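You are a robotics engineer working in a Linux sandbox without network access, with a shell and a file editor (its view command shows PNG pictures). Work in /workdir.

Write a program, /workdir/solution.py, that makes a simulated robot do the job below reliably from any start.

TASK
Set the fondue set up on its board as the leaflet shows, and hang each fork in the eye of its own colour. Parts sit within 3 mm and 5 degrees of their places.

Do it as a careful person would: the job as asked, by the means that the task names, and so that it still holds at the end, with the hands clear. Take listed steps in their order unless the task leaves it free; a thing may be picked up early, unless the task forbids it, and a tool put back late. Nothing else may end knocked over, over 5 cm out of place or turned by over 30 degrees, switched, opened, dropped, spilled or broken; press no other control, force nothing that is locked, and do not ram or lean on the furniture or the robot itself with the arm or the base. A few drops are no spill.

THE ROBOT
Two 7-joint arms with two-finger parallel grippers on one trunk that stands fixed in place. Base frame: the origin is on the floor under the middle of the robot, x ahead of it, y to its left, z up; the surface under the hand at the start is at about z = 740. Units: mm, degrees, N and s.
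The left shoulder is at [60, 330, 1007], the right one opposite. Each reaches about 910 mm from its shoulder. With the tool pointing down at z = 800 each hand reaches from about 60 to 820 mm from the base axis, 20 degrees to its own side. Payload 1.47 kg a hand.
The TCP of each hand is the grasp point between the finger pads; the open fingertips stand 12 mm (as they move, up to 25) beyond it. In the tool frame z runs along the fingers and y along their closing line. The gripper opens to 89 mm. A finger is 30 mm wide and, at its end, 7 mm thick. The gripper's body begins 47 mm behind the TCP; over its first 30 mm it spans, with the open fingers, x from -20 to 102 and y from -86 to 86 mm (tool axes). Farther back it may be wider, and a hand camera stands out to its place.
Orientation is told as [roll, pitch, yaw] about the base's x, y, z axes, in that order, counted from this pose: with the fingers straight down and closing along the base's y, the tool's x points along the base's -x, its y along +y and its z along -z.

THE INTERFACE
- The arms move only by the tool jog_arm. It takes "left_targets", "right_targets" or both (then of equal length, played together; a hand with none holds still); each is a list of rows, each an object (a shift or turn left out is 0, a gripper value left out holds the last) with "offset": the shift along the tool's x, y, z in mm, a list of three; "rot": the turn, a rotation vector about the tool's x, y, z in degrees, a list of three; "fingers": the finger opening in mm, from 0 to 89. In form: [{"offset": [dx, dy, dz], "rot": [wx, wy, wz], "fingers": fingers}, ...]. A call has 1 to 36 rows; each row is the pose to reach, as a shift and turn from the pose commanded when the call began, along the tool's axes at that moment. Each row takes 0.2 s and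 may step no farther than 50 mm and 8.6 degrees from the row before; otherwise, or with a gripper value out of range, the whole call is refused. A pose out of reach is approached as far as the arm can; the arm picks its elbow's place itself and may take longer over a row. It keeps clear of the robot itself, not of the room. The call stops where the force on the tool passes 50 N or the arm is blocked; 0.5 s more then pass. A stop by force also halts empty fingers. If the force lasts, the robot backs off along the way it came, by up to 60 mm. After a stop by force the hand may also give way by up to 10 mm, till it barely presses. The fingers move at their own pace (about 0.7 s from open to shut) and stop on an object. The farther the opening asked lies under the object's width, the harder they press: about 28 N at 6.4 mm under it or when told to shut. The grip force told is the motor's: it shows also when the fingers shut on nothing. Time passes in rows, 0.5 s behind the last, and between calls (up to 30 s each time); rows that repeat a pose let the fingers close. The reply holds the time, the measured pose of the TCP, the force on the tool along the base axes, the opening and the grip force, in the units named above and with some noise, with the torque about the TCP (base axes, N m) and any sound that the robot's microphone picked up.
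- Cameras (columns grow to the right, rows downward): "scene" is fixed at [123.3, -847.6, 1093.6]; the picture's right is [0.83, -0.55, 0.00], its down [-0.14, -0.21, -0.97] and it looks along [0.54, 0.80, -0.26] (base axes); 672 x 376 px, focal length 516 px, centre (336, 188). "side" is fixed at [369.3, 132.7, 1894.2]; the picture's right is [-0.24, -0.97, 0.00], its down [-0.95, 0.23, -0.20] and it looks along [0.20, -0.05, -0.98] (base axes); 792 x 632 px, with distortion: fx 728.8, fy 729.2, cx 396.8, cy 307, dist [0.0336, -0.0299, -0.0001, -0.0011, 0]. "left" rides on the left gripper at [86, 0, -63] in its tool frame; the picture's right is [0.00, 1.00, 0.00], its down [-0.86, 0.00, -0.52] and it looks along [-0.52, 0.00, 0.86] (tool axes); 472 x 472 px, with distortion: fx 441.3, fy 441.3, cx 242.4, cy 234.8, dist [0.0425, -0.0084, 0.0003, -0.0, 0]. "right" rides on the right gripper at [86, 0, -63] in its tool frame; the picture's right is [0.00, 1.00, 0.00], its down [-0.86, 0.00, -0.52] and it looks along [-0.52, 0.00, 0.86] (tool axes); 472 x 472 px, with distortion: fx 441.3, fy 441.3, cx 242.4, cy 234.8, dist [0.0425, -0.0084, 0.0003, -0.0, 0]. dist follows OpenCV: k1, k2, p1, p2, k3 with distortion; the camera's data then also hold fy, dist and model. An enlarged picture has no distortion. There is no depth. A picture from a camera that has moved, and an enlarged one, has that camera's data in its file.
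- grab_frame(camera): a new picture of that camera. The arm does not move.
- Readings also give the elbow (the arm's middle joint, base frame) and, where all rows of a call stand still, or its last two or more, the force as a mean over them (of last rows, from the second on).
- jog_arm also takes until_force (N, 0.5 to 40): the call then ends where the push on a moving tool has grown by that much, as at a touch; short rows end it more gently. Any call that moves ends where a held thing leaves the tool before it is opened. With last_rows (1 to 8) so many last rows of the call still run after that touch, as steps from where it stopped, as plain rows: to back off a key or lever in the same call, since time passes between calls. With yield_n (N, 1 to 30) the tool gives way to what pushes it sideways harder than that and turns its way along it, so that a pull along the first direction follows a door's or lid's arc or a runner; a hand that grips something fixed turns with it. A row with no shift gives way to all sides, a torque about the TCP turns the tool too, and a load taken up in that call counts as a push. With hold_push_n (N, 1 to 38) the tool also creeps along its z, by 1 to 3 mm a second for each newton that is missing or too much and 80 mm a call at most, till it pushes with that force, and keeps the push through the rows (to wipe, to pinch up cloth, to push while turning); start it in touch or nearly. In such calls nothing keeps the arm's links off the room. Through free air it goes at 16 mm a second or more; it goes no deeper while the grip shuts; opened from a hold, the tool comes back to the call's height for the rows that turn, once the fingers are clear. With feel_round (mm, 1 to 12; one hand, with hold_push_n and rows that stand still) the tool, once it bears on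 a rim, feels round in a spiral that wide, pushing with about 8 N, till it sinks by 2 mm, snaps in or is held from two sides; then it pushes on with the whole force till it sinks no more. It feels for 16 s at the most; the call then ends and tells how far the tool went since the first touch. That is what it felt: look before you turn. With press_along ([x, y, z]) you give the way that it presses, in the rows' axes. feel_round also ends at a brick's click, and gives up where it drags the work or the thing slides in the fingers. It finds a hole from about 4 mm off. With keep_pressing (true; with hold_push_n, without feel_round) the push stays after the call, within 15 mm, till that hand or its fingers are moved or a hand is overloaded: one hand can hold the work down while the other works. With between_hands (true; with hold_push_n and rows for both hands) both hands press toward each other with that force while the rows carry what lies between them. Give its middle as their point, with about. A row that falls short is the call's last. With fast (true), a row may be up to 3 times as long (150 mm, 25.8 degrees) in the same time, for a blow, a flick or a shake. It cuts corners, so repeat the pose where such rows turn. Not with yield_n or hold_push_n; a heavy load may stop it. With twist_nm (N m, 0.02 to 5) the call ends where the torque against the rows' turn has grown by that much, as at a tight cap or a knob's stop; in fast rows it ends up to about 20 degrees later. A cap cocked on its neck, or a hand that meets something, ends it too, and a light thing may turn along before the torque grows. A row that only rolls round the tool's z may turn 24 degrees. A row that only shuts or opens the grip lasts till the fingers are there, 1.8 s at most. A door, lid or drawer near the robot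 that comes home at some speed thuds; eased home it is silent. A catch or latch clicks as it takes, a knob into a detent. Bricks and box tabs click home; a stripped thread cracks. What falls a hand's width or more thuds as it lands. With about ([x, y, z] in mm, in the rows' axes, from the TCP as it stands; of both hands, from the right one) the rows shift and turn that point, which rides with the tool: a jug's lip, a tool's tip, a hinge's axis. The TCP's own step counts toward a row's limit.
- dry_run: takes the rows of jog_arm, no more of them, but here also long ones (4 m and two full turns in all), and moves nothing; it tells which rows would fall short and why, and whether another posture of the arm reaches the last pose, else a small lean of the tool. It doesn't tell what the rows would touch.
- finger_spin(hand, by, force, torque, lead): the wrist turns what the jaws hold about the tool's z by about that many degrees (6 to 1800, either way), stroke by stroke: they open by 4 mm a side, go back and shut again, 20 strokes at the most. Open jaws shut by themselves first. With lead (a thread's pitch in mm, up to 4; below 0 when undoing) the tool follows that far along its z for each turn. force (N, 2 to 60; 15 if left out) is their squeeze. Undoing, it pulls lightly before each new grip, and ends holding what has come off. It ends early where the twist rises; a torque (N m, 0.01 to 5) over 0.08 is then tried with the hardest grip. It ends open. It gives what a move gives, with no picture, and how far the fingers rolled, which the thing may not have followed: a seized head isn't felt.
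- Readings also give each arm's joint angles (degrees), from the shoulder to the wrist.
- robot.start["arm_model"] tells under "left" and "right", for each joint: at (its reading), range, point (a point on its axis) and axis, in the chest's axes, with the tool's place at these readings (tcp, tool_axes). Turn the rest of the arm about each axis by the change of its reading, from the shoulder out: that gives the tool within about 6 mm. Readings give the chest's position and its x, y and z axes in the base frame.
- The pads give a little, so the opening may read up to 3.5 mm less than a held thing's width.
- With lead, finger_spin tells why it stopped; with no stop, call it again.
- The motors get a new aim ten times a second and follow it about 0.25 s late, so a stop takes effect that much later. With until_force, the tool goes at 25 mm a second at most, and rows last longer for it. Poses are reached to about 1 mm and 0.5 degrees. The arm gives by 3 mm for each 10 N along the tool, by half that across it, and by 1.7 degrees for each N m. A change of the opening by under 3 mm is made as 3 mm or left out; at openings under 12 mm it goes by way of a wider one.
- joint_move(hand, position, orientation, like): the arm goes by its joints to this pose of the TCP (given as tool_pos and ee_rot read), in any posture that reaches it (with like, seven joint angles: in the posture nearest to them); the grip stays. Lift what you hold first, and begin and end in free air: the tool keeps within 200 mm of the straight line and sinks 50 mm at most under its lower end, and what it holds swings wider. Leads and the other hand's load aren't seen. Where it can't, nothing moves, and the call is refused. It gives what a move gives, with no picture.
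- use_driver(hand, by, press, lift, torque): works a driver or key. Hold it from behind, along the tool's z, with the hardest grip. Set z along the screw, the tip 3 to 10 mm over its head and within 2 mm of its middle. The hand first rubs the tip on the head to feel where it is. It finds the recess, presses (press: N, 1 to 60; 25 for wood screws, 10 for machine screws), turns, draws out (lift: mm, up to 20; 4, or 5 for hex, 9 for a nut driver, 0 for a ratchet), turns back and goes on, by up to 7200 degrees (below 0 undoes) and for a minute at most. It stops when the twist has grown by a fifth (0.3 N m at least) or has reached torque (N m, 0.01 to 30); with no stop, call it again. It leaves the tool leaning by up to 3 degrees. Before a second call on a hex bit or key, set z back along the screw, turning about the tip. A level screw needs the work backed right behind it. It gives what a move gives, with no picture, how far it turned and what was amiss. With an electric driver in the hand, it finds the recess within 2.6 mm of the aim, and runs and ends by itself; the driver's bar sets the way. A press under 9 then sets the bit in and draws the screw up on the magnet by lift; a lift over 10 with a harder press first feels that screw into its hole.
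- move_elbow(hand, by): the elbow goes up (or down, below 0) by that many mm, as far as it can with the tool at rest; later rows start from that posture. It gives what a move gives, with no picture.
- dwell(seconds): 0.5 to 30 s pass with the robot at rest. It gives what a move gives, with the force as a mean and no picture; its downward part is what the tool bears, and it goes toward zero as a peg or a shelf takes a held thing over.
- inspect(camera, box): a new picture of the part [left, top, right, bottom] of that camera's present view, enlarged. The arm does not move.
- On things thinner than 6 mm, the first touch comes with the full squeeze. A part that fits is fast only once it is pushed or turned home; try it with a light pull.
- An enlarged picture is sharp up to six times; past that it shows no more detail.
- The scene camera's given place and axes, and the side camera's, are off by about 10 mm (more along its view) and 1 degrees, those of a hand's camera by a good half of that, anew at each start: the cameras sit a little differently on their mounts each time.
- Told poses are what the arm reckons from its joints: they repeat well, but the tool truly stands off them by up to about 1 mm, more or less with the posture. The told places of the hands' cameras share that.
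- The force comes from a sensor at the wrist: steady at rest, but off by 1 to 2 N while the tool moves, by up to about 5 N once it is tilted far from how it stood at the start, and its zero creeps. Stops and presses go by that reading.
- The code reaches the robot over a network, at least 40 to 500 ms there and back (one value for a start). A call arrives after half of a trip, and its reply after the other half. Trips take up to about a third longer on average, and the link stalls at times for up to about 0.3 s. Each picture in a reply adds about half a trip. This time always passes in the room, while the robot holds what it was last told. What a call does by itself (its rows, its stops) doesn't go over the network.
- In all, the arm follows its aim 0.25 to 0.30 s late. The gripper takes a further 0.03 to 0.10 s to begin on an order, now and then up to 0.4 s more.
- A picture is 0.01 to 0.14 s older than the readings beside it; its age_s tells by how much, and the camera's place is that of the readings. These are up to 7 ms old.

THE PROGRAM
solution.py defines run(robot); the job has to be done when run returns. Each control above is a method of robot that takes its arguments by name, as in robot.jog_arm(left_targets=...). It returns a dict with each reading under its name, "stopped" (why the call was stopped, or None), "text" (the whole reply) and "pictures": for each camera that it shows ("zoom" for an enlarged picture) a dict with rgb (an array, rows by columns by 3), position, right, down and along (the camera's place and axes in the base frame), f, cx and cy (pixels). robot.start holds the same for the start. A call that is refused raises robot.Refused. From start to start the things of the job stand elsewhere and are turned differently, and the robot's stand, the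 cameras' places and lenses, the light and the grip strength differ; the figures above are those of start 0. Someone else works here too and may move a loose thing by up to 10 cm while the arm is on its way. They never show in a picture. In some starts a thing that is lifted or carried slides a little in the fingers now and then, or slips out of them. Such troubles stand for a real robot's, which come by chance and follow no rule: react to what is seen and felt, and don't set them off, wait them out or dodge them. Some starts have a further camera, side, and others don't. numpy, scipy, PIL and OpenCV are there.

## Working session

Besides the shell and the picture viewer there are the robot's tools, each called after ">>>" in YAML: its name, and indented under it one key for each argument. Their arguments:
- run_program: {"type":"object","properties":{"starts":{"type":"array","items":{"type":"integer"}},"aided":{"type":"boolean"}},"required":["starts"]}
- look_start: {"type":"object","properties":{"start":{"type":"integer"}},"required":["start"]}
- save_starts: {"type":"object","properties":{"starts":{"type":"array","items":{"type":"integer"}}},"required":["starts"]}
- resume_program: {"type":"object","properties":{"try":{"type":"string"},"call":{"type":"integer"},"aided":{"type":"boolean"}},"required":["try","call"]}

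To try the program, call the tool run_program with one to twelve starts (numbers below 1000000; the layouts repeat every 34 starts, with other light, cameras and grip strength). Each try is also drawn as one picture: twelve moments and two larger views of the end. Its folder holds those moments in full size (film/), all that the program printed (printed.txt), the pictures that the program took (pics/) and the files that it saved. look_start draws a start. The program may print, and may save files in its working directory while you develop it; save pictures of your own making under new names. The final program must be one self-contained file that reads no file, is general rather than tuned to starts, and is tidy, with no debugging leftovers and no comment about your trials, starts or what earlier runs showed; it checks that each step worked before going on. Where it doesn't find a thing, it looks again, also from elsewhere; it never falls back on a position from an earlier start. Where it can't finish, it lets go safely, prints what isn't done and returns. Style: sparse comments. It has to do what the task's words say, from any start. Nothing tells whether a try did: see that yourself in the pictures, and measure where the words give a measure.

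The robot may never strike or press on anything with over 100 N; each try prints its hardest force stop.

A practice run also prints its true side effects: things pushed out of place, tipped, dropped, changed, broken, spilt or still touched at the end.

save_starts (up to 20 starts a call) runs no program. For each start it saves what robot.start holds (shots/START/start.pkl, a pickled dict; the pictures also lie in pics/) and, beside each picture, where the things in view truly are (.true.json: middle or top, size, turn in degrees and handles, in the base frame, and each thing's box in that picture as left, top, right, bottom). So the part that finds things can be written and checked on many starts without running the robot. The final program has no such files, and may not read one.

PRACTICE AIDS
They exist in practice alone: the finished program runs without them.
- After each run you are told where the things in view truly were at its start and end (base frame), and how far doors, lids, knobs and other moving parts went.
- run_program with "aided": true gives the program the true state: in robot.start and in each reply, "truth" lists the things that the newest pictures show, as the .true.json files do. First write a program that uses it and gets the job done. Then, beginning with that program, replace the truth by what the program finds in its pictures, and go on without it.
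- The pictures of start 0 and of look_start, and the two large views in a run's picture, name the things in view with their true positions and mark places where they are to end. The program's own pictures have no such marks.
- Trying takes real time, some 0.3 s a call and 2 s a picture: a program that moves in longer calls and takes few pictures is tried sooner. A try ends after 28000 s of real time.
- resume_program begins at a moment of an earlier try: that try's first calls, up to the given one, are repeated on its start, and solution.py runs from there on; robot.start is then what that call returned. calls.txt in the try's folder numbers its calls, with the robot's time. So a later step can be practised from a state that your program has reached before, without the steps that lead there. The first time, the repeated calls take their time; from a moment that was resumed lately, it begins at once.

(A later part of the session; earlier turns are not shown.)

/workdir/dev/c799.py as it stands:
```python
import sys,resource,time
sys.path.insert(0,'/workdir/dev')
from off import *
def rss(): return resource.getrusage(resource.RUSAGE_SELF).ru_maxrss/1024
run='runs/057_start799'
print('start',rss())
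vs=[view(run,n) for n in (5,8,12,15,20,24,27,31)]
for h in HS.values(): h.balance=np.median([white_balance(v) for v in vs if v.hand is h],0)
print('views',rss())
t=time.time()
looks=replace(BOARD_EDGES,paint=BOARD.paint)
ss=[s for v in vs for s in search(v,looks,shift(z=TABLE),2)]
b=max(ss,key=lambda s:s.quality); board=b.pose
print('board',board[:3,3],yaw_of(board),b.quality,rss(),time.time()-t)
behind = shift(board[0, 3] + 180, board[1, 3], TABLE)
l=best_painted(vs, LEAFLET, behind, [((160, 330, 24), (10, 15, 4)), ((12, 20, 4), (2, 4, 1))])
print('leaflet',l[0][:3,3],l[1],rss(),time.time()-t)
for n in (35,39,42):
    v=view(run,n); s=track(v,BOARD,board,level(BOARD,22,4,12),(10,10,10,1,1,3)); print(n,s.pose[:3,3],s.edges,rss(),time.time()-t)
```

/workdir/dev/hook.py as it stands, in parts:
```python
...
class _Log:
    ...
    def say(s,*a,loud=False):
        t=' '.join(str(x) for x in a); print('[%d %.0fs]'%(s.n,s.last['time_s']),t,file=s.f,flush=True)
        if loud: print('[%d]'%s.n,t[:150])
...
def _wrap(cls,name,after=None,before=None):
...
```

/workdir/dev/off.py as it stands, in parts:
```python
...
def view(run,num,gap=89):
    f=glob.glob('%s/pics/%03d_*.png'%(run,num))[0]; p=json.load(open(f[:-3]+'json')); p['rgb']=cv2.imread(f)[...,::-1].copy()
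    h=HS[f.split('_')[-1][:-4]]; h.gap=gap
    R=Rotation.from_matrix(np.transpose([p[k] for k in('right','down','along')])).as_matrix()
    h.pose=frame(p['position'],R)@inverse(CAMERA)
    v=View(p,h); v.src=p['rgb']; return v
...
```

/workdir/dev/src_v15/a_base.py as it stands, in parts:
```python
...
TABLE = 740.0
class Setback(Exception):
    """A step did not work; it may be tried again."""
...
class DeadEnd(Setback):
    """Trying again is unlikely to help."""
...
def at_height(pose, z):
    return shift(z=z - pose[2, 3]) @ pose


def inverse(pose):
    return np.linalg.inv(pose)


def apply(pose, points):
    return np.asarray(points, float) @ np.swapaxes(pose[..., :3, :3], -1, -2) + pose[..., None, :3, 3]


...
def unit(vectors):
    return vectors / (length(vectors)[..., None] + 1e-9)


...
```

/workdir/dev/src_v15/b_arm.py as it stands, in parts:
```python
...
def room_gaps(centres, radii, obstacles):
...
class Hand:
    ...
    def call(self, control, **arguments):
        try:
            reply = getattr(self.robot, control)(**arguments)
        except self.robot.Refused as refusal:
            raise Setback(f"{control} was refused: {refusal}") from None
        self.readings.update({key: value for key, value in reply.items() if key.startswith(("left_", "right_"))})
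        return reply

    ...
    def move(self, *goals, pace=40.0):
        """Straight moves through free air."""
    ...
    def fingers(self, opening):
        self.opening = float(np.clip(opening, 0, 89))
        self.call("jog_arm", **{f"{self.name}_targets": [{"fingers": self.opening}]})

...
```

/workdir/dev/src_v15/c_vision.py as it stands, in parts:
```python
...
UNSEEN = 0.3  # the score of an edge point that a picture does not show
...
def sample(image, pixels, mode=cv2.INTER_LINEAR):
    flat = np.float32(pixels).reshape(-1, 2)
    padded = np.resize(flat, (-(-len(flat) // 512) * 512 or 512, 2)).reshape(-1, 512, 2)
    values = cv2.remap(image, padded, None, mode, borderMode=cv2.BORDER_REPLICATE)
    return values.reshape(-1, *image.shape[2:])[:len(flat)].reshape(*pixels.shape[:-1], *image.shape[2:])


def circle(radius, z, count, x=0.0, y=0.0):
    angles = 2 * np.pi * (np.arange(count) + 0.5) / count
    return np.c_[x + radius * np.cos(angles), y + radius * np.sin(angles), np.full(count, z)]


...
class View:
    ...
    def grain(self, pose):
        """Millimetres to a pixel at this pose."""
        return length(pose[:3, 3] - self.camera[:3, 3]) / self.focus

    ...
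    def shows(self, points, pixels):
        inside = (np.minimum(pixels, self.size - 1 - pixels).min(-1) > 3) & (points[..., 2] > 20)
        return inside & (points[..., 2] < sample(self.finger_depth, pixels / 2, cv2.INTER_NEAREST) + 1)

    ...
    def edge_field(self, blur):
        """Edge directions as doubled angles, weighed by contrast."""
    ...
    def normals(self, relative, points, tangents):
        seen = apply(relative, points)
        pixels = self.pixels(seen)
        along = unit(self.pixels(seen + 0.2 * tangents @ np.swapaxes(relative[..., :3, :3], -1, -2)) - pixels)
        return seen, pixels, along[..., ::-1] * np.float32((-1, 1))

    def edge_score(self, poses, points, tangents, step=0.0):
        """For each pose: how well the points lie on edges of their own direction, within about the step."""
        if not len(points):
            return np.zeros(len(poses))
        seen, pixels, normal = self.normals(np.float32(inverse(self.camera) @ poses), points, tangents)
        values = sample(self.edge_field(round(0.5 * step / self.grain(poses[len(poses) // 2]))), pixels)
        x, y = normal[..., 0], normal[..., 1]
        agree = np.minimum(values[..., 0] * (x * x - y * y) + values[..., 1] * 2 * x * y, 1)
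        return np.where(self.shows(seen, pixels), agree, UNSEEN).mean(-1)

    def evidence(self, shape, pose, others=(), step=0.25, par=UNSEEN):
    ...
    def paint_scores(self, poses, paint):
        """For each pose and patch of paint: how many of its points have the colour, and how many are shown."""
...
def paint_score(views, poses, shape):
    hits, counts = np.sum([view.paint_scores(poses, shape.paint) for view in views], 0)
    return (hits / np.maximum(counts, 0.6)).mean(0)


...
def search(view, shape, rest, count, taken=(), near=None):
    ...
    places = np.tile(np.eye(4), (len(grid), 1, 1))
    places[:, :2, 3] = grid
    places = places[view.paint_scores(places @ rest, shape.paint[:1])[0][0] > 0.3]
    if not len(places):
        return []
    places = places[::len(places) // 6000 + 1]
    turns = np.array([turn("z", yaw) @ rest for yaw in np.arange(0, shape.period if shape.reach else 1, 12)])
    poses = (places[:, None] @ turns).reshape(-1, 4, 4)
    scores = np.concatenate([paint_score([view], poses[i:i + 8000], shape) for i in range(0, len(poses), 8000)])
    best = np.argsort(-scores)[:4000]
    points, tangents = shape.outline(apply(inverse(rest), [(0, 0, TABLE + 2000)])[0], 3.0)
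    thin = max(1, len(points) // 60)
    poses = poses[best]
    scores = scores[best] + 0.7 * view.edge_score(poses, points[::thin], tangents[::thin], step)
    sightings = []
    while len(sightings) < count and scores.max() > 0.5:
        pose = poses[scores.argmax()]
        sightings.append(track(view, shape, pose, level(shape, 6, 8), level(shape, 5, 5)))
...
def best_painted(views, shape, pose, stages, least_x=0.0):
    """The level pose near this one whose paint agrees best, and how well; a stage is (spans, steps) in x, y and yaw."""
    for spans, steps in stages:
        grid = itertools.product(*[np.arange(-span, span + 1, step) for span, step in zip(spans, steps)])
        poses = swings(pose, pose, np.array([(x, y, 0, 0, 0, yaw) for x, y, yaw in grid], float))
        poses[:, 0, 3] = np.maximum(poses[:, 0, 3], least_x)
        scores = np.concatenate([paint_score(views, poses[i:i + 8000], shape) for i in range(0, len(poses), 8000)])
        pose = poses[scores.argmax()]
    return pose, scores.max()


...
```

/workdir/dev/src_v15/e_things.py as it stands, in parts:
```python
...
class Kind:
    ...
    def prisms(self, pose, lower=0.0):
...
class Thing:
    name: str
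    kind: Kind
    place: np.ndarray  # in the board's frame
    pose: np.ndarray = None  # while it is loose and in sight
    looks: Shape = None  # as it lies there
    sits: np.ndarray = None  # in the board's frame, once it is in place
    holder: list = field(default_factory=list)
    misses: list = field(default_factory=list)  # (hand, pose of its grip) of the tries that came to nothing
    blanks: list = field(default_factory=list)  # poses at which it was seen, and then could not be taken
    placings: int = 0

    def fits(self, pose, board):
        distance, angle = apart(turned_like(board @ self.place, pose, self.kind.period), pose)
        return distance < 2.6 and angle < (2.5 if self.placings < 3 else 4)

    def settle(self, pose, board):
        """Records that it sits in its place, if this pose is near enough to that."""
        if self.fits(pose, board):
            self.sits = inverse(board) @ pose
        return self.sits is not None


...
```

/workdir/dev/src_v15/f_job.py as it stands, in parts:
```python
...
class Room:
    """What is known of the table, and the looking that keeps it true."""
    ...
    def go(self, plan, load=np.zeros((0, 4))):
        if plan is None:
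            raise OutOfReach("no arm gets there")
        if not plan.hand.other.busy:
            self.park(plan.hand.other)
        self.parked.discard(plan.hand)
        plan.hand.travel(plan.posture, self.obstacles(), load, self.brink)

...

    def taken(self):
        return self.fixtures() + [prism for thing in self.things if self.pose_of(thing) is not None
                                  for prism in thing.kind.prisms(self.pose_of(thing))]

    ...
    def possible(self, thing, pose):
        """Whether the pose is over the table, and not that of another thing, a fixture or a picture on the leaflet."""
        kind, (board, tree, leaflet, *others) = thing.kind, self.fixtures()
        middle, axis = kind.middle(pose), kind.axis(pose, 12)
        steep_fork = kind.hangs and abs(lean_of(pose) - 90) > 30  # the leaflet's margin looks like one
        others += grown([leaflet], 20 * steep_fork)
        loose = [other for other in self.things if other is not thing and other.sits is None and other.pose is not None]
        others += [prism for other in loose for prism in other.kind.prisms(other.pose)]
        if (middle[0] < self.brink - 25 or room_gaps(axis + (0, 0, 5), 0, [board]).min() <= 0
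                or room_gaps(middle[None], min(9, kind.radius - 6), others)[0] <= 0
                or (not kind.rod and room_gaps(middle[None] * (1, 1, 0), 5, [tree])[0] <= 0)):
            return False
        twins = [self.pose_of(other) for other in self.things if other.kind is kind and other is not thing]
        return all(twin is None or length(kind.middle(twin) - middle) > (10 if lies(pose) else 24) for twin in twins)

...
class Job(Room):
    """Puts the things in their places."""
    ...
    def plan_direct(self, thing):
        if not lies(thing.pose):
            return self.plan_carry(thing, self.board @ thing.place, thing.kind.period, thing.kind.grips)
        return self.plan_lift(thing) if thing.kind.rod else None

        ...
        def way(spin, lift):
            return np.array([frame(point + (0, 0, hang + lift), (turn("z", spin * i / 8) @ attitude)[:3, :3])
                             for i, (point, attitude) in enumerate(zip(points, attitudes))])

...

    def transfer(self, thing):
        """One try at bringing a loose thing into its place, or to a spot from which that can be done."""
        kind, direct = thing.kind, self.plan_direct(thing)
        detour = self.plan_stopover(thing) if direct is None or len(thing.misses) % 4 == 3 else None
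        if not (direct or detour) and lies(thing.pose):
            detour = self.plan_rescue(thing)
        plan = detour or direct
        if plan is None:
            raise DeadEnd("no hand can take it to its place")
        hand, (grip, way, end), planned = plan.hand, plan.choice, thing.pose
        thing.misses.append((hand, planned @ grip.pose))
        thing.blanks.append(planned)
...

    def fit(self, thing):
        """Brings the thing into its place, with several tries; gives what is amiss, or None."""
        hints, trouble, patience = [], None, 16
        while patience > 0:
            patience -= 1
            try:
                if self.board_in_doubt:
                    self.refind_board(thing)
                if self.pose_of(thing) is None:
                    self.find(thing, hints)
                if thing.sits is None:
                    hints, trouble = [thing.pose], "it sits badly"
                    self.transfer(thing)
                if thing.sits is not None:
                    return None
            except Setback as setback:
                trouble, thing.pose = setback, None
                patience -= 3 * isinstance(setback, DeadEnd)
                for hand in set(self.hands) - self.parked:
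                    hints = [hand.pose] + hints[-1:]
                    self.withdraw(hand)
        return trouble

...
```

View /workdir/dev/m.png

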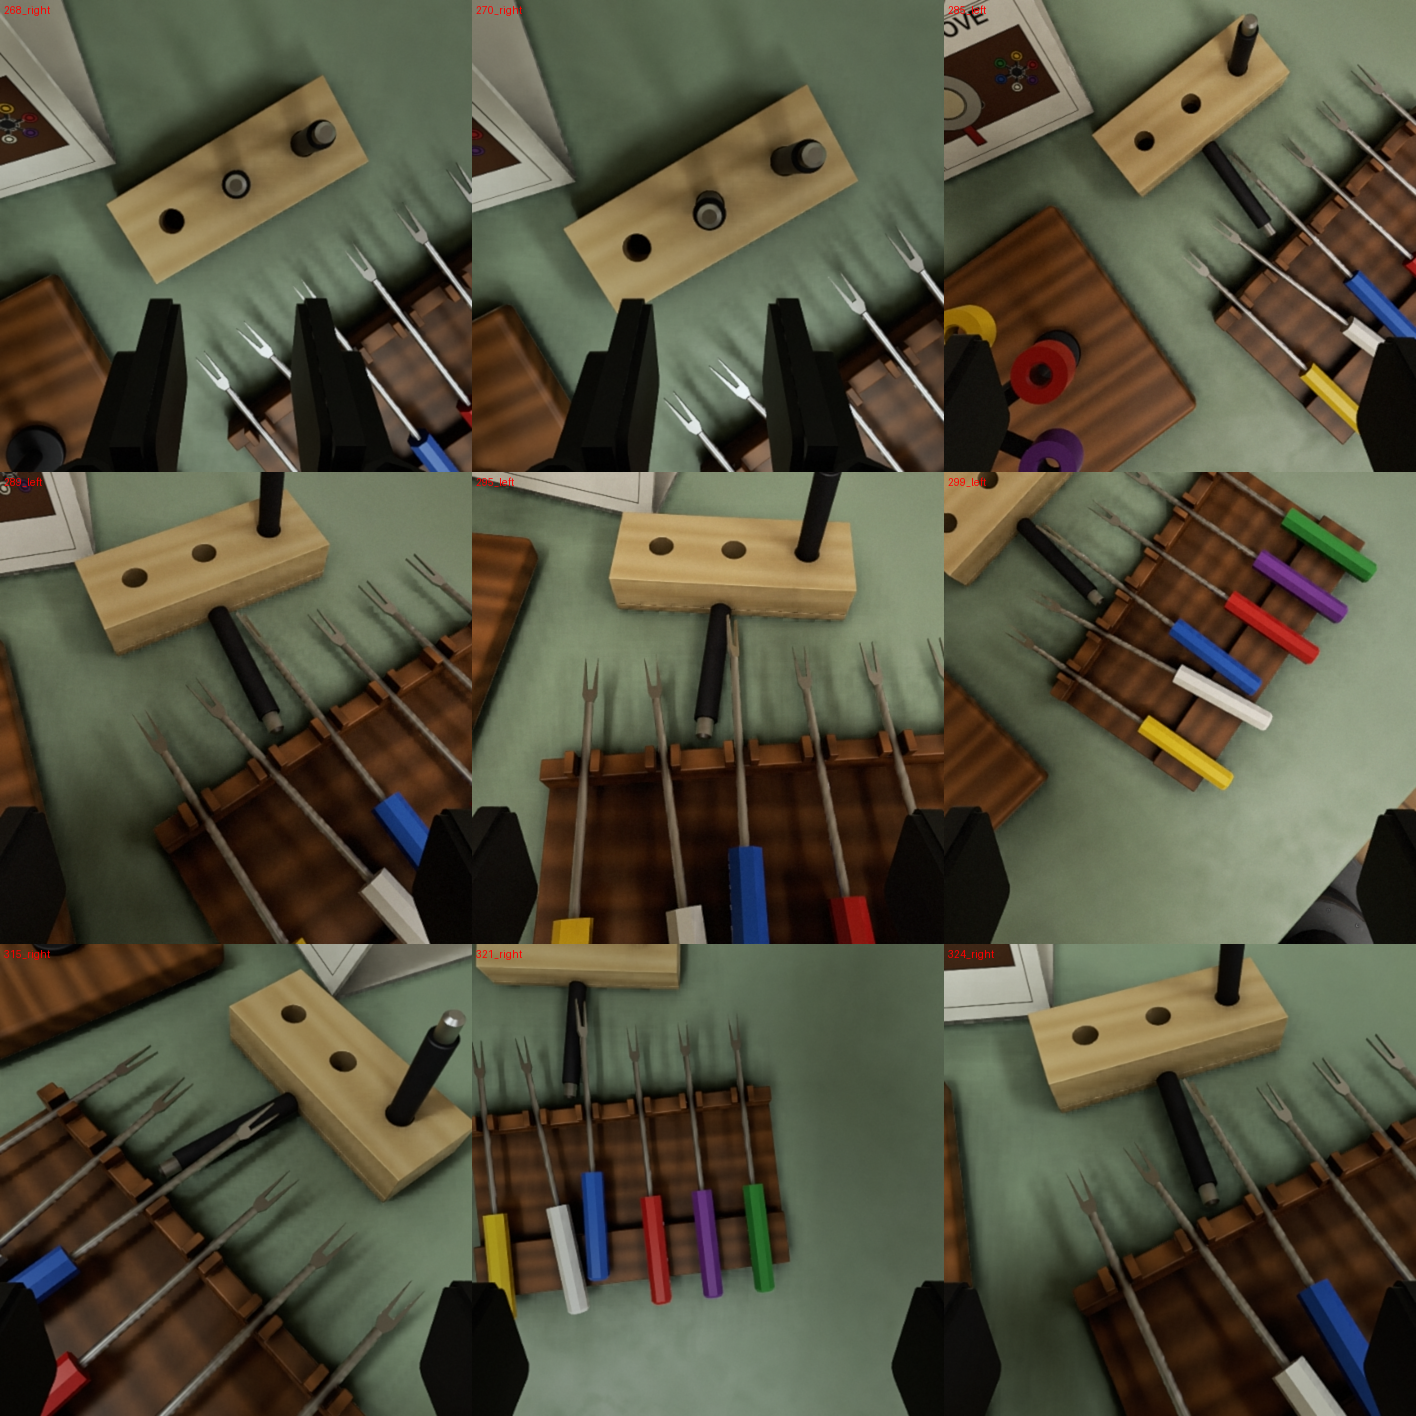

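```bash
cd /workdir; cat dev/hook.py; cat build.sh; cat dev/xbase.py | head -80
```

```text
# ---- dev logging
import pickle as _pk, time as _time, traceback as _tb
np.set_printoptions(precision=1,suppress=True,linewidth=190)
class _Log:
    def __init__(s, r): s.r=r; s.start=r.start; s.Refused=r.Refused; s.log=[]; s.last=dict(r.start); s.truth=r.start.get('truth') or []; s.tag='survey'; s.n=0; s.hand='left'; s.p0=0; s.f=open('out.txt','w')
    def say(s,*a,loud=False):
        t=' '.join(str(x) for x in a); print('[%d %.0fs]'%(s.n,s.last['time_s']),t,file=s.f,flush=True)
        if loud: print('[%d]'%s.n,t[:150])
    def __getattr__(s, n):
        def f(**k):
            s.n+=1
            o=getattr(s.r,n)(**k)
            s.last.update({a:b for a,b in o.items() if a not in('pictures','truth')})
            if o.get('truth') is not None: s.truth=o['truth']
            for c,p in (o.get('pictures') or {}).items():
                s.log.append(dict(tag=s.tag,call=s.n,hand=k.get('camera'),pic={a:b for a,b in p.items() if a!='rgb'},read={a:b for a,b in s.last.items() if a not in('pictures','truth','text','arm_model')},truth=o.get('truth'),extra=dict(EXTRA)))
            if o.get('stopped') and 'changed by as much' not in o['stopped']: s.say('   [stopped]',o['stopped'][:75] if 'left the tool' not in o['stopped'] else 'left the tool','moved',(np.array(o[s.hand+'_tool_pos'])-s.p0).round(),'gap',o[s.hand+'_finger_gap'],loud=True)
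            t=o.get('text') or ''
            if 'sound' in t or 'hear' in t: s.say('   [sound]',[l for l in t.split('\n') if 'sound' in l or 'hear' in l])
            return o
        return f
EXTRA={}; _R=None; _S=[]; _J=None
_TN={'snuffer':'burner snuffer','pot':'fondue pot'}
def _tp(t):
    c=np.array(t['centre']); z=t['foot_top_z'][0]; n=t['name']
    if n=='stove ring': return standing(c[0],c[1],c[2]-4,t['yaw'])@shift(0,-9.7)
    if n=='fondue pot': return standing(c[0],c[1],z,t['yaw']-90)@shift(-30)
    if 'fork' in n: return shift(*c) if t['foot_top_z'][1]-z>100 else standing(*c,t['yaw']+90)@shift(-57.5)
    if 'board' in n: return standing(c[0],c[1],z,t['yaw'])@shift(100)
    return standing(c[0],c[1],z,0)
def _err(name,pose):
    n=_TN.get(name,'stove leg' if 'leg' in name else name.replace(' fork',' fondue fork')); T=[_tp(t) for t in _R.truth if t['name']==n]
    if not T or pose is None: return ''
    T=min(T,key=lambda T:offset(T,pose)); return 'err%s'%(pose-T)[:3,3]
_track=track
def track(*a,**k): s=_track(*a,**k); _S.append(s); return s
def _sc(): t=' '.join('%.2f/%.2f'%(s.edges,s.paint) for s in _S[-6:]); _S.clear(); return t
def _wrap(cls,name,after=None,before=None):
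    old=getattr(cls,name)
    def f(self,*a,**k):
        if before: before(self,*a,**k)
        try: r=old(self,*a,**k)
        except Setback as e:
            if not hasattr(e,'told'): e.told=1; _R.say('  SETBACK',_R.tag,'in',name+':',str(e)[:45] if 'left the tool' not in str(e) else 'slip',_sc(),loud=True)
            raise
        if after: after(self,r,*a,**k)
        return r
    setattr(cls,name,f)
def _tag(t,**ex): _R.tag=t; EXTRA.clear(); EXTRA.update(ex,mounts={h.name:(h.mount,h.balance) for h in _J.hands},board=_J.board,leaflet=_J.leaflet,things={t.name:(t.pose,t.sits) for t in _J.things})
def _nm(t): return t.name.replace(' ','_')
_wrap(Room,'calibrate',lambda s,r,h:_R.say('mount',h.name,as_six(h.mount),_err('fondue board',s.board),_sc()),lambda s,h:_tag('board'))
_wrap(Room,'find_board',lambda s,r,v:_R.say('board found',s.board[:3,3],'%.1f'%yaw_of(s.board),_err('fondue board',s.board),_sc()))
_wrap(Room,'survey',lambda s,r:_R.say('brink','[np.float64(%.1f)'%s.brink,'leaflet',s.leaflet[:2,3],'missing',[t.name for t in s.things if t.pose is None],_sc()[:0]))
_wrap(Room,'find',lambda s,r,t,h:_R.say('  found',t.name,_rel(s,t),_err(t.name,s.pose_of(t)),_sc()[:0],loud=t.sits is None),lambda s,t,h:_tag('find '+_nm(t)))
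_wrap(Room,'confirm',lambda s,r,v,t,sp:_R.say('  confirm',_sc(),_err(t.name,t.pose)))
_wrap(Room,'verify',lambda s,r,v,t,p:_R.say('  verify',t.name,r,_sc(),t.sits is not None and (t.sits-t.place)[:3,3],_err(t.name,s.pose_of(t)),loud=False))
def _rel(s,t):
    p=s.pose_of(t)
    if p is None: return ''
    return '%s rel %s lean %.1f yaw %.1f'%('sits' if t.sits is not None else 'loose',(inverse(s.board@t.place)@p)[:3,3],lean_of(p),wrap(yaw_of(p)-yaw_of(s.board@t.place),t.kind.period or 360))
_wrap(Room,'examine',lambda s,r,t,g,e=():(_R.say('  examine',t.name,len(g),t.kind.middle(g[0][0]).round(),r and 'e%.2f p%.2f lean %.0f %s'%(r.seen.edges,r.seen.paint,lean_of(r.seen.pose),_err(t.name,r.seen.pose)),_sc()[:0]),_tag('find '+_nm(t))),lambda s,t,g,e=():_tag('examine '+_nm(t),pose=g[0][0],n_earlier=len(e)))
_wrap(Job,'pick',lambda s,r,p,t:(_R.say('  picked gap',p.hand.gap,'force',_R.last[p.hand.name+'_finger_force']),setattr(_R,'hand',p.hand.name),setattr(_R,'p0',p.hand.pose[:3,3])),lambda s,p,t:(_tag('look '+_nm(t),grip=p.choice[0].pose),_R.say(t.name,p.hand.name,'tilt %.0f margin %.0f'%(180-lean_of(t.pose@p.choice[0].pose),p.margin))))
_wrap(Job,'sight',lambda s,r,h,t,held,b=None:_R.say('  sight',_sc(),'held moved',as_six(inverse(held)@r[0]),'SLID' if length(as_six(inverse(held)@r[0]))>4 else '','board',(r[1]@t.place-s.board@t.place)[:2,3],'%.1f'%wrap(yaw_of(r[1])-yaw_of(s.board)),_err('fondue board',r[1])),lambda s,h,t,held,b=None:_tag(('sight ' if b is None else 'hover ')+_nm(t),held=held))
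_judge=judge; _LJ=[None]
def judge(*a,**k): _LJ[0]=_judge(*a,**k); return _LJ[0]
def _wit(s,r,h,t,held):
    P=h.pose@r[0]; T=[x for x in _R.truth if x['name']=='fondue pot']; B=[x for x in _R.truth if x['name']=='fondue board']; e=''
    if T and B: e='err rel board %s tilt %s/%.1f yaw %.1f'%(apply(inverse(_tp(B[0])),[T[0]['centre']])[0]-apply(inverse(s.board)@P,[(30,0,34.5)])[0],T[0]['tilt'],lean_of(P),wrap(T[0]['yaw']-B[0]['yaw']-90-yaw_of(P)+yaw_of(s.board)))
    _R.say('  witness moved',as_six(inverse(held)@r[0]),e,_sc(),loud=True)
_wrap(Job,'witness',_wit,lambda s,h,t,held:_tag('witness '+_nm(t),pose=h.pose@held,balls=h.balls()))
_wrap(Job,'lower',lambda s,r,h,k,tool:_R.say('  lower' if r<6 else '  lower %s HIGH'%_R.tag,'%.1f'%r,_R.last[h.name+'_contact_force'],loud=r>=6))
_wrap(Job,'let_go',None,lambda s,h,t,p:_tag('after '+_nm(t),pose=p))
_wrap(Job,'set_down',lambda s,r,h,t,p,held:_R.say('  set down',t.name,p[:3,3],'lean %.0f'%lean_of(p),loud=True))
for _n in ('transfer','deliver','withdraw','refind_board'): _wrap(Job,_n)
_tr=trails
def trails(v,k,held):
    _R.log[-1]['tag']='trail'; _R.log[-1]['extra']=dict(EXTRA,held=held)
    r=_tr(v,k,held); p=_S[-1].pose; _R.say('  trails',r,'lean %.1f low %.0f'%(lean_of(p),p[2,3]-k.depth(p)-TABLE),_sc(),loud=r); return r
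PRESET=0; UPTO=99
_fs=fondue_set
def fondue_set(b):
    T=_fs(b)
    for t in T[:PRESET]: t.sits=t.place
    return T[:UPTO]
_id=Room.identify
def _idn(s,v):
    keep=s.things; pre=[t for t in keep if t.sits is not None]
    for t in pre: t.pose=s.board@t.sits
    _id(s,v)
Room.identify=_idn
ONLY=range(8); FAKE=False
_fit=Job.fit
Job.fit=lambda s,t:_fit(s,t) if s.things.index(t) in ONLY else None
_wrap(Room,'find_slat',lambda s,r,v,n,sp:_R.say('  slat',r[:2,3],'%.0f'%yaw_of(r),loud=True))
_wrap(Job,'put_slat_back',lambda s,r:_R.say('  put back',r,s.slat[:2,3],'%.0f'%yaw_of(s.slat),loud=True),lambda s:_tag('slat'))
if FAKE:
    _n=[0]; _tr2=trails; _pb=Job.put_slat_back
    def trails(v,k,held):
        _n[0]+=1; return _tr2(v,k,held) or _n[0]==1+int(_J.board[0,3])%2
    def _pb2(s):
        s.slat=shift(50,55)@s.slat@turn('z',65); return _pb(s)
    Job.put_slat_back=_pb2
AGAIN={}
_fits=Thing.fits
Thing.fits=lambda s,p,b:_fits(s,p,b) and s.placings>=AGAIN.get(s.name,0)
_loc=locate
def locate(v,looks,*a):
    if looks is POT_BODY: _R.say('  BLIND',loud=True)
    return _loc(v,looks,*a)
ALWAYS=False
if ALWAYS:
    _v=Room.verify
    def _vv(s,v,t,p):
        _v(s,v,t,p); t.sits=None; return False
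    Room.verify=_vv
DROP={}; RACKDROP=True; CAP=330
_carry=Job.carry; _CUR=[None]; _RNG=[None]
def _cy(s,hand,kind,held,way):
    t=_CUR[0]
    if DROP.get(t.name,0)>0 and len(way)==9 and offset(way[-1],s.board@t.place)<5:
        if _RNG[0] is None: _RNG[0]=np.random.default_rng(int(abs(_R.start['left_tool_pos'][0]*10+s.board[0,3]*1000)))
        DROP[t.name]-=1; d=np.r_[0,np.cumsum(length(np.diff(way[:,:3,3],axis=0)))]
        u=np.interp(_RNG[0].uniform(0.1,0.93)*d[-1],d,np.arange(9)); k=int(u)
        if RACKDROP and t.name=='snuffer':
            us=np.arange(0,7.9,.1); pts=np.array([between(way[int(x)],way[int(x)+1],[x%1])[0][:3,3]*(1,1,0) for x in us])
            g=room_gaps(pts,0,[p for o in s.things if o.kind.hangs for p in o.holder]); ok=us[g<=0]
            if len(ok): u=max(0,_RNG[0].choice(ok)-.2); k=int(u); _R.say('over rack',loud=True)
        P=between(way[k],way[k+1],[u-k])[0]
        hand.move(*way[:k+1]@inverse(held),P@inverse(held),pace=25)
        v=inverse(hand.aim)[:3,:3]@unit(way[k+1][:3,3]-way[k][:3,3])
        hand.call('jog_arm',**{hand.name+'_targets':[{'offset':(v*a).tolist(),'fingers':min(89,hand.gap+12)} for a in(14,28,28,28)]}); hand.aim=hand.pose
        hand.fingers(0); _R.say('DROP',t.name,P[:3,3].round(),'rel',(inverse(s.board)@P)[:2,3].round(),loud=True)
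        raise Setback('forced drop')
    return _carry(s,hand,kind,held,way)
Job.carry=_cy
_fit2=Job.fit
class Cap(Exception): pass
_ex2=Room.examine
def _ex(s,t,*a):
    if len(_CUR)>1 and _R.n-_CUR[1]>CAP: raise Cap()
    return _ex2(s,t,*a)
Room.examine=_ex
def _ft(s,t):
    _CUR[0]=t; _CUR[1:]=[_R.n]
    try: r=_fit2(s,t)
    except Cap: r='cap'
    if r: _R.say('FAILED',t.name,r,loud=True)
    return None
Job.fit=_ft
_wrap(Job,'plan_rescue',lambda s,r,t:_R.say('  RESCUE',r and (r.choice[0].rough,r.choice[0].opening,r.hand.name),loud=True))
if DROP: Job.put_slat_back=lambda s:True
_once=[0]; _tf=Job.transfer
def _tfx(s,t):
    if t.name=='snuffer' and len(t.kind.grips)>100:
        want=(54,60,65)[int(round(s.board[0,3]/7))%3]; t.kind.grips=[g for g in t.kind.grips if abs(180-lean_of(g.pose)-want)<1]
    if 'ring' in t.name and not _once[0]:
        _once[0]=1; grips=[g for g in t.kind.grips if g.clears(shift(z=TABLE))]
        plan=next(filter(None,(s.plan_carry(t,goal,0,grips) for goal in s.free_spots(t,0,t.pose))))
        held=s.pick(plan,t); t.pose=None; s.carry(plan.hand,t.kind,held,plan.choice[1]); s.set_down(plan.hand,t,plan.choice[2],held)
        s.slat_in_doubt=True
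        return s.find(t,[plan.choice[2]])
    return _tf(s,t)
Job.transfer=_tfx
_init=Job.__init__
def _i(s,r):
    global _J; _init(s,r); _J=s
Job.__init__=_i
_run=run
def run(robot):
    global _R; _R=_Log(robot)
    try: _run(_R)
    finally:
        import resource; _pk.dump(_R.log,open('log.pkl','wb')); print('rss',resource.getrusage(0).ru_maxrss//1000,'time %.0f'%_R.last['time_s'])
#!/bin/bash
cd /workdir; cat src/a_base.py src/b_arm.py src/c_vision.py src/d_shapes.py src/e_things.py src/f_job.py > solution.py
[ "$1" = dev ] && cat dev/hook.py >> solution.py
python -c "import solution"
import numpy as np, cv2, pickle
from scipy.spatial.transform import Rotation as Rot
R0=np.diag([-1.,1,-1])
def ori(az,tilt):
    return Rot.from_euler('ZY',[az,-tilt],degrees=True).as_matrix()@np.diag([1.,-1,-1])
LOG=[]
class H:
    last=None
    def __init__(s,robot,n):
        s.r=robot; s.n=n; H.last=robot.start
        s.az=-180. if n=='left' else 180.; s.tilt=0.
    @property
    def p(s): return np.array(H.last[s.n+'_tool_pos'])
    @property
    def R(s): return Rot.from_euler('xyz',H.last[s.n+'_ee_rot'],degrees=True).as_matrix()@R0
    def plan(s,p,az,tilt,step=40,fingers=None):
        p0=s.p; n=int(max(np.linalg.norm(p-p0)/step,(abs(az-s.az)+abs(tilt-s.tilt))/7.5))+1
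        return [(p0+(p-p0)*k/n,ori(s.az+(az-s.az)*k/n,s.tilt+(tilt-s.tilt)*k/n)) for k in range(1,n+1)]
    def rows(s,P,fingers=None):
        p0,R=s.p,s.R
        rows=[dict(offset=(R.T@(q-p0)).tolist(),rot=Rot.from_matrix(R.T@Q).as_rotvec(degrees=True).tolist()) for q,Q in P]
        if fingers is not None:
            for r in rows: r['fingers']=fingers
        return rows
    def go(s,p,az=None,tilt=None,step=40,fingers=None,**kw):
        p=np.array(p,float); az=s.az if az is None else az; tilt=s.tilt if tilt is None else tilt
        P=s.plan(p,az,tilt,step)
        if not kw: P=P+[P[-1]]*3
        for i in range(0,len(P),20):
            H.last=s.r.jog_arm(**{s.n+'_targets':s.rows(P[i:i+20],fingers)},**kw)
            if H.last['stopped']: print('STOP',H.last['stopped']); break
        s.az,s.tilt=az,tilt
        e=np.linalg.norm(s.p-p); a=np.degrees(Rot.from_matrix(s.R.T@ori(az,tilt)).magnitude())
        if e>1.5 or a>1: print('off',s.n,p,az,tilt,round(e,1),round(a,1),H.last[s.n+'_joint angles'])
        return H.last
    def grip(s,w):
        H.last=s.r.jog_arm(**{s.n+'_targets':[dict(fingers=w)]}); return H.last
    def camto(s,target,dist,az,tilt,**kw):
        R=ori(az,tilt); c=np.array(target,float)-R@np.array([-.517,0,.856])*dist
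        return s.go(c-R@np.array([86,0,-63.]),az,tilt,**kw)
    def pic(s,tag,box=None):
        r=s.r.grab_frame(camera=s.n) if box is None else s.r.inspect(camera=s.n,box=box)
        p=r['pictures'][s.n if box is None else 'zoom']
        LOG.append(dict(tag=tag,hand=s.n,pic=p,read={k:v for k,v in H.last.items() if k not in('pictures','truth','text')},truth=r.get('truth')))
        return p
def dump(): pickle.dump(LOG,open('log.pkl','wb'))
def truth(robot):
    T={}
    for t in robot.start['truth']: T.setdefault(t['name'],[]).append(t)
    return T
```

```bash
cd /workdir; python - <<'E'
import re
def sub(path, old, new):
    s=open(path).read(); assert s.count(old)==1,(path,old,s.count(old)); open(path,'w').write(s.replace(old,new))
V='src/c_vision.py'
sub(V,'''def circle(radius, z, count''','''def in_batches(rate, poses):
    return np.concatenate([rate(poses[first:first + 1500]) for first in range(0, len(poses), 1500)])


def circle(radius, z, count''')
sub(V,'''        seen, pixels, normal = self.normals(np.float32(inverse(self.camera) @ poses), points, tangents)
        values = sample(self.edge_field(round(0.5 * step / self.grain(poses[len(poses) // 2]))), pixels)
        x, y = normal[..., 0], normal[..., 1]
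        agree = np.minimum(values[..., 0] * (x * x - y * y) + values[..., 1] * 2 * x * y, 1)
        return np.where(self.shows(seen, pixels), agree, UNSEEN).mean(-1)
''','''        edges = self.edge_field(round(0.5 * step / self.grain(poses[len(poses) // 2])))

        def rate(batch):
            seen, pixels, normal = self.normals(np.float32(inverse(self.camera) @ batch), points, tangents)
            values, x, y = sample(edges, pixels), normal[..., 0], normal[..., 1]
            agree = np.minimum(values[..., 0] * (x * x - y * y) + values[..., 1] * 2 * x * y, 1)
            return np.where(self.shows(seen, pixels), agree, UNSEEN).mean(-1)

        return in_batches(rate, poses)
''')
sub(V,'''    hits, counts = np.sum([view.paint_scores(poses, shape.paint) for view in views], 0)
    return (hits / np.maximum(counts, 0.6)).mean(0)
''','''    def rate(batch):
        hits, counts = np.sum([view.paint_scores(batch, shape.paint) for view in views], 0)
        return (hits / np.maximum(counts, 0.6)).mean(0)

    return in_batches(rate, poses)
''')
sub(V,'''    scores = np.concatenate([paint_score([view], poses[i:i + 8000], shape) for i in range(0, len(poses), 8000)])
''','''    scores = paint_score([view], poses, shape)
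''')
sub(V,'''        scores = np.concatenate([paint_score(views, poses[i:i + 8000], shape) for i in range(0, len(poses), 8000)])
''','''        scores = paint_score(views, poses, shape)
''')
J='src/f_job.py'
sub(J,'''    def taken(self):
''','''    def loose(self, but):
        return [thing for thing in self.things if thing is not but and thing.sits is None and thing.pose is not None]

    def taken(self):
''')
sub(J,'''        loose = [other for other in self.things if other is not thing and other.sits is None and other.pose is not None]
        others += [prism for other in loose for prism in other.kind.prisms(other.pose)]
''','''        others += [prism for other in self.loose(but=thing) for prism in other.kind.prisms(other.pose)]
''')
sub(J,'''    def transfer(self, thing):
        """One try at bringing a loose thing into its place, or to a spot from which that can be done."""
        kind, direct = thing.kind, self.plan_direct(thing)
''','''    def clear_round(self, thing):
        """Lays aside the nearest loose thing that crowds this one; tells whether there was one."""
        axis = thing.kind.axis(thing.pose, 12) * (1, 1, 0)
        gaps = {other: room_gaps(axis, thing.kind.radius, other.kind.prisms(other.pose)).min()
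                for other in self.loose(but=thing) if not other.laid_aside}
        return any(self.fit(other, aside=True) is None for other in sorted(gaps, key=gaps.get) if gaps[other] < 40)

    def transfer(self, thing, aside):
        """One try at bringing a loose thing into its place, or to a free spot from which that can be done."""
        kind, direct = thing.kind, None if aside else self.plan_direct(thing)
''')
sub(J,'''        if plan is None:
            raise DeadEnd("no hand can take it to its place")
''','''        if plan is None:
            if aside or not self.clear_round(thing):
                raise DeadEnd("no hand can take it to its place")
            return
''')
sub(J,'''    def fit(self, thing):
        """Brings the thing into its place, with several tries; gives what is amiss, or None."""
        hints, trouble, patience = [], None, 16
''','''    def fit(self, thing, aside=False):
        """Brings the thing into its place, or only aside, with several tries; gives what is amiss, or None."""
        hints, trouble, patience = [], None, 5 if aside else 16
        thing.laid_aside = aside
''')
sub(J,'''                    self.transfer(thing)
                if thing.sits is not None:
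''','''                    self.transfer(thing, aside)
                if aside or thing.sits is not None:
''')
sub('src/e_things.py','''    placings: int = 0
''','''    placings: int = 0
    laid_aside: bool = False
''')
E
./build.sh; python dev/c799.py; awk 'length>120' src/*.py
```

```text
start 90.66015625
views 152.1484375
board [585.5 -66.  740. ] -89.24120371119983 0.8953263274239627 243.8359375 3.414984941482544
leaflet [729.9 136.  740. ] 0.8545730217286435 245.9609375 4.231890916824341
35 [585.4 -64.5 742.3] 0.8096967458081418 249.2109375 4.85505485534668
39 [584.4 -60.1 742.3] 0.8398004193487363 250.5859375 5.448135852813721
42 [583.7 -65.2 744.6] 0.7471572088496565 250.9609375 6.089269638061523
```

```bash
cd /workdir; python - <<'E'
def sub(path, old, new):
    s=open(path).read(); assert s.count(old)==1,(path,old,s.count(old)); open(path,'w').write(s.replace(old,new))
J='src/f_job.py'
sub(J,'''        gaps = {other: room_gaps(axis, thing.kind.radius, other.kind.prisms(other.pose)).min()
                for other in self.loose(but=thing) if not other.laid_aside}
        return any(self.fit(other, aside=True) is None for other in sorted(gaps, key=gaps.get) if gaps[other] < 40)
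''','''        crowd = [(room_gaps(axis, thing.kind.radius, other.kind.prisms(other.pose)).min(), other, other.pose)
                 for other in self.loose(but=thing) if not other.laid_aside]
        for gap, other, pose in sorted(crowd, key=lambda entry: entry[0]):
            if gap > 40:
                break
            if self.fit(other, aside=True) is None:
                return True
            other.pose = pose
        return False
''')
s=open('dev/hook.py').read()
open('dev/hook_v15.py','w').write(s)
a=s.index("ONLY=range(8); FAKE=False"); b=s.index("_wrap(Room,'find_slat'")
s=s[:a]+s[b:]
a=s.index("if FAKE:"); b=s.index("_init=Job.__init__")
s=s[:a]+'''CAP=300; _CUR=[None,0]; _DROP=[1]
def _victim(s): return 'leg 1'
_carry=Job.carry
def _cy(s,hand,kind,held,way):
    t=_CUR[0]
    if _DROP[0] and t.name==_victim(s):
        _DROP[0]=0
        rng=np.random.default_rng(int(abs(_R.start['left_tool_pos'][0]*10+s.board[0,3]*1000)))
        fs=sorted([o for o in s.things if o.kind.hangs],key=lambda o:-o.pose[1,3])
        i=rng.integers(3); along=rng.choice([-165,-150,-135,-120,-70])
        p=(apply(fs[i].pose,[(0,0,along)])[0]+apply(fs[i+1].pose,[(0,0,along)])[0])/2
        up=at_height(way[0],TABLE+85); P=up.copy(); P[:3,3]=(p[0],p[1],TABLE+85); Q=at_height(P,TABLE+rng.choice([8,30]) if along<-110 else TABLE+34)
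        hand.move(*np.array([way[0],up,P,Q])@inverse(held),pace=25)
        d=rng.normal(size=3)*(1,1,0); v=inverse(hand.aim)[:3,:3]@unit(d); u=inverse(hand.aim)[:3,2]
        hand.call('jog_arm',**{hand.name+'_targets':[{'offset':(v*a+u*b).tolist(),'fingers':min(89,hand.gap+12)} for a,b in((10,0),(20,0),(28,10),(28,40),(28,70))]}); hand.aim=hand.pose
        hand.fingers(0); _R.say('DROP',t.name,Q[:3,3].round(),along,loud=True)
        raise Setback('forced drop')
    return _carry(s,hand,kind,held,way)
Job.carry=_cy
_fit2=Job.fit
class Cap(Exception): pass
_ex2=Room.examine
def _ex(s,t,*a):
    if _R.n-_CUR[1]>CAP: raise Cap()
    return _ex2(s,t,*a)
Room.examine=_ex
def _ft(s,t,aside=False):
    if aside:
        _R.say('ASIDE',t.name,loud=True); r=_fit2(s,t,True); _R.say('  aside gave',r,loud=True); return r
    if t.name!=_victim(s) and not t.laid_aside: return None
    _CUR[:]=[t,_R.n]
    try: r=_fit2(s,t)
    except Cap: r='cap'
    _R.say('FAILED' if r else 'done',t.name,r,loud=True)
    return None
Job.fit=_ft
_wrap(Job,'plan_rescue',lambda s,r,t:_R.say('  RESCUE',r and (r.choice[0].rough,r.choice[0].opening,r.hand.name),loud=True))
Job.put_slat_back=lambda s:True
'''+s[b:]
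open('dev/hook.py','w').write(s)
E
./build.sh dev
```

```text
(no output)
```

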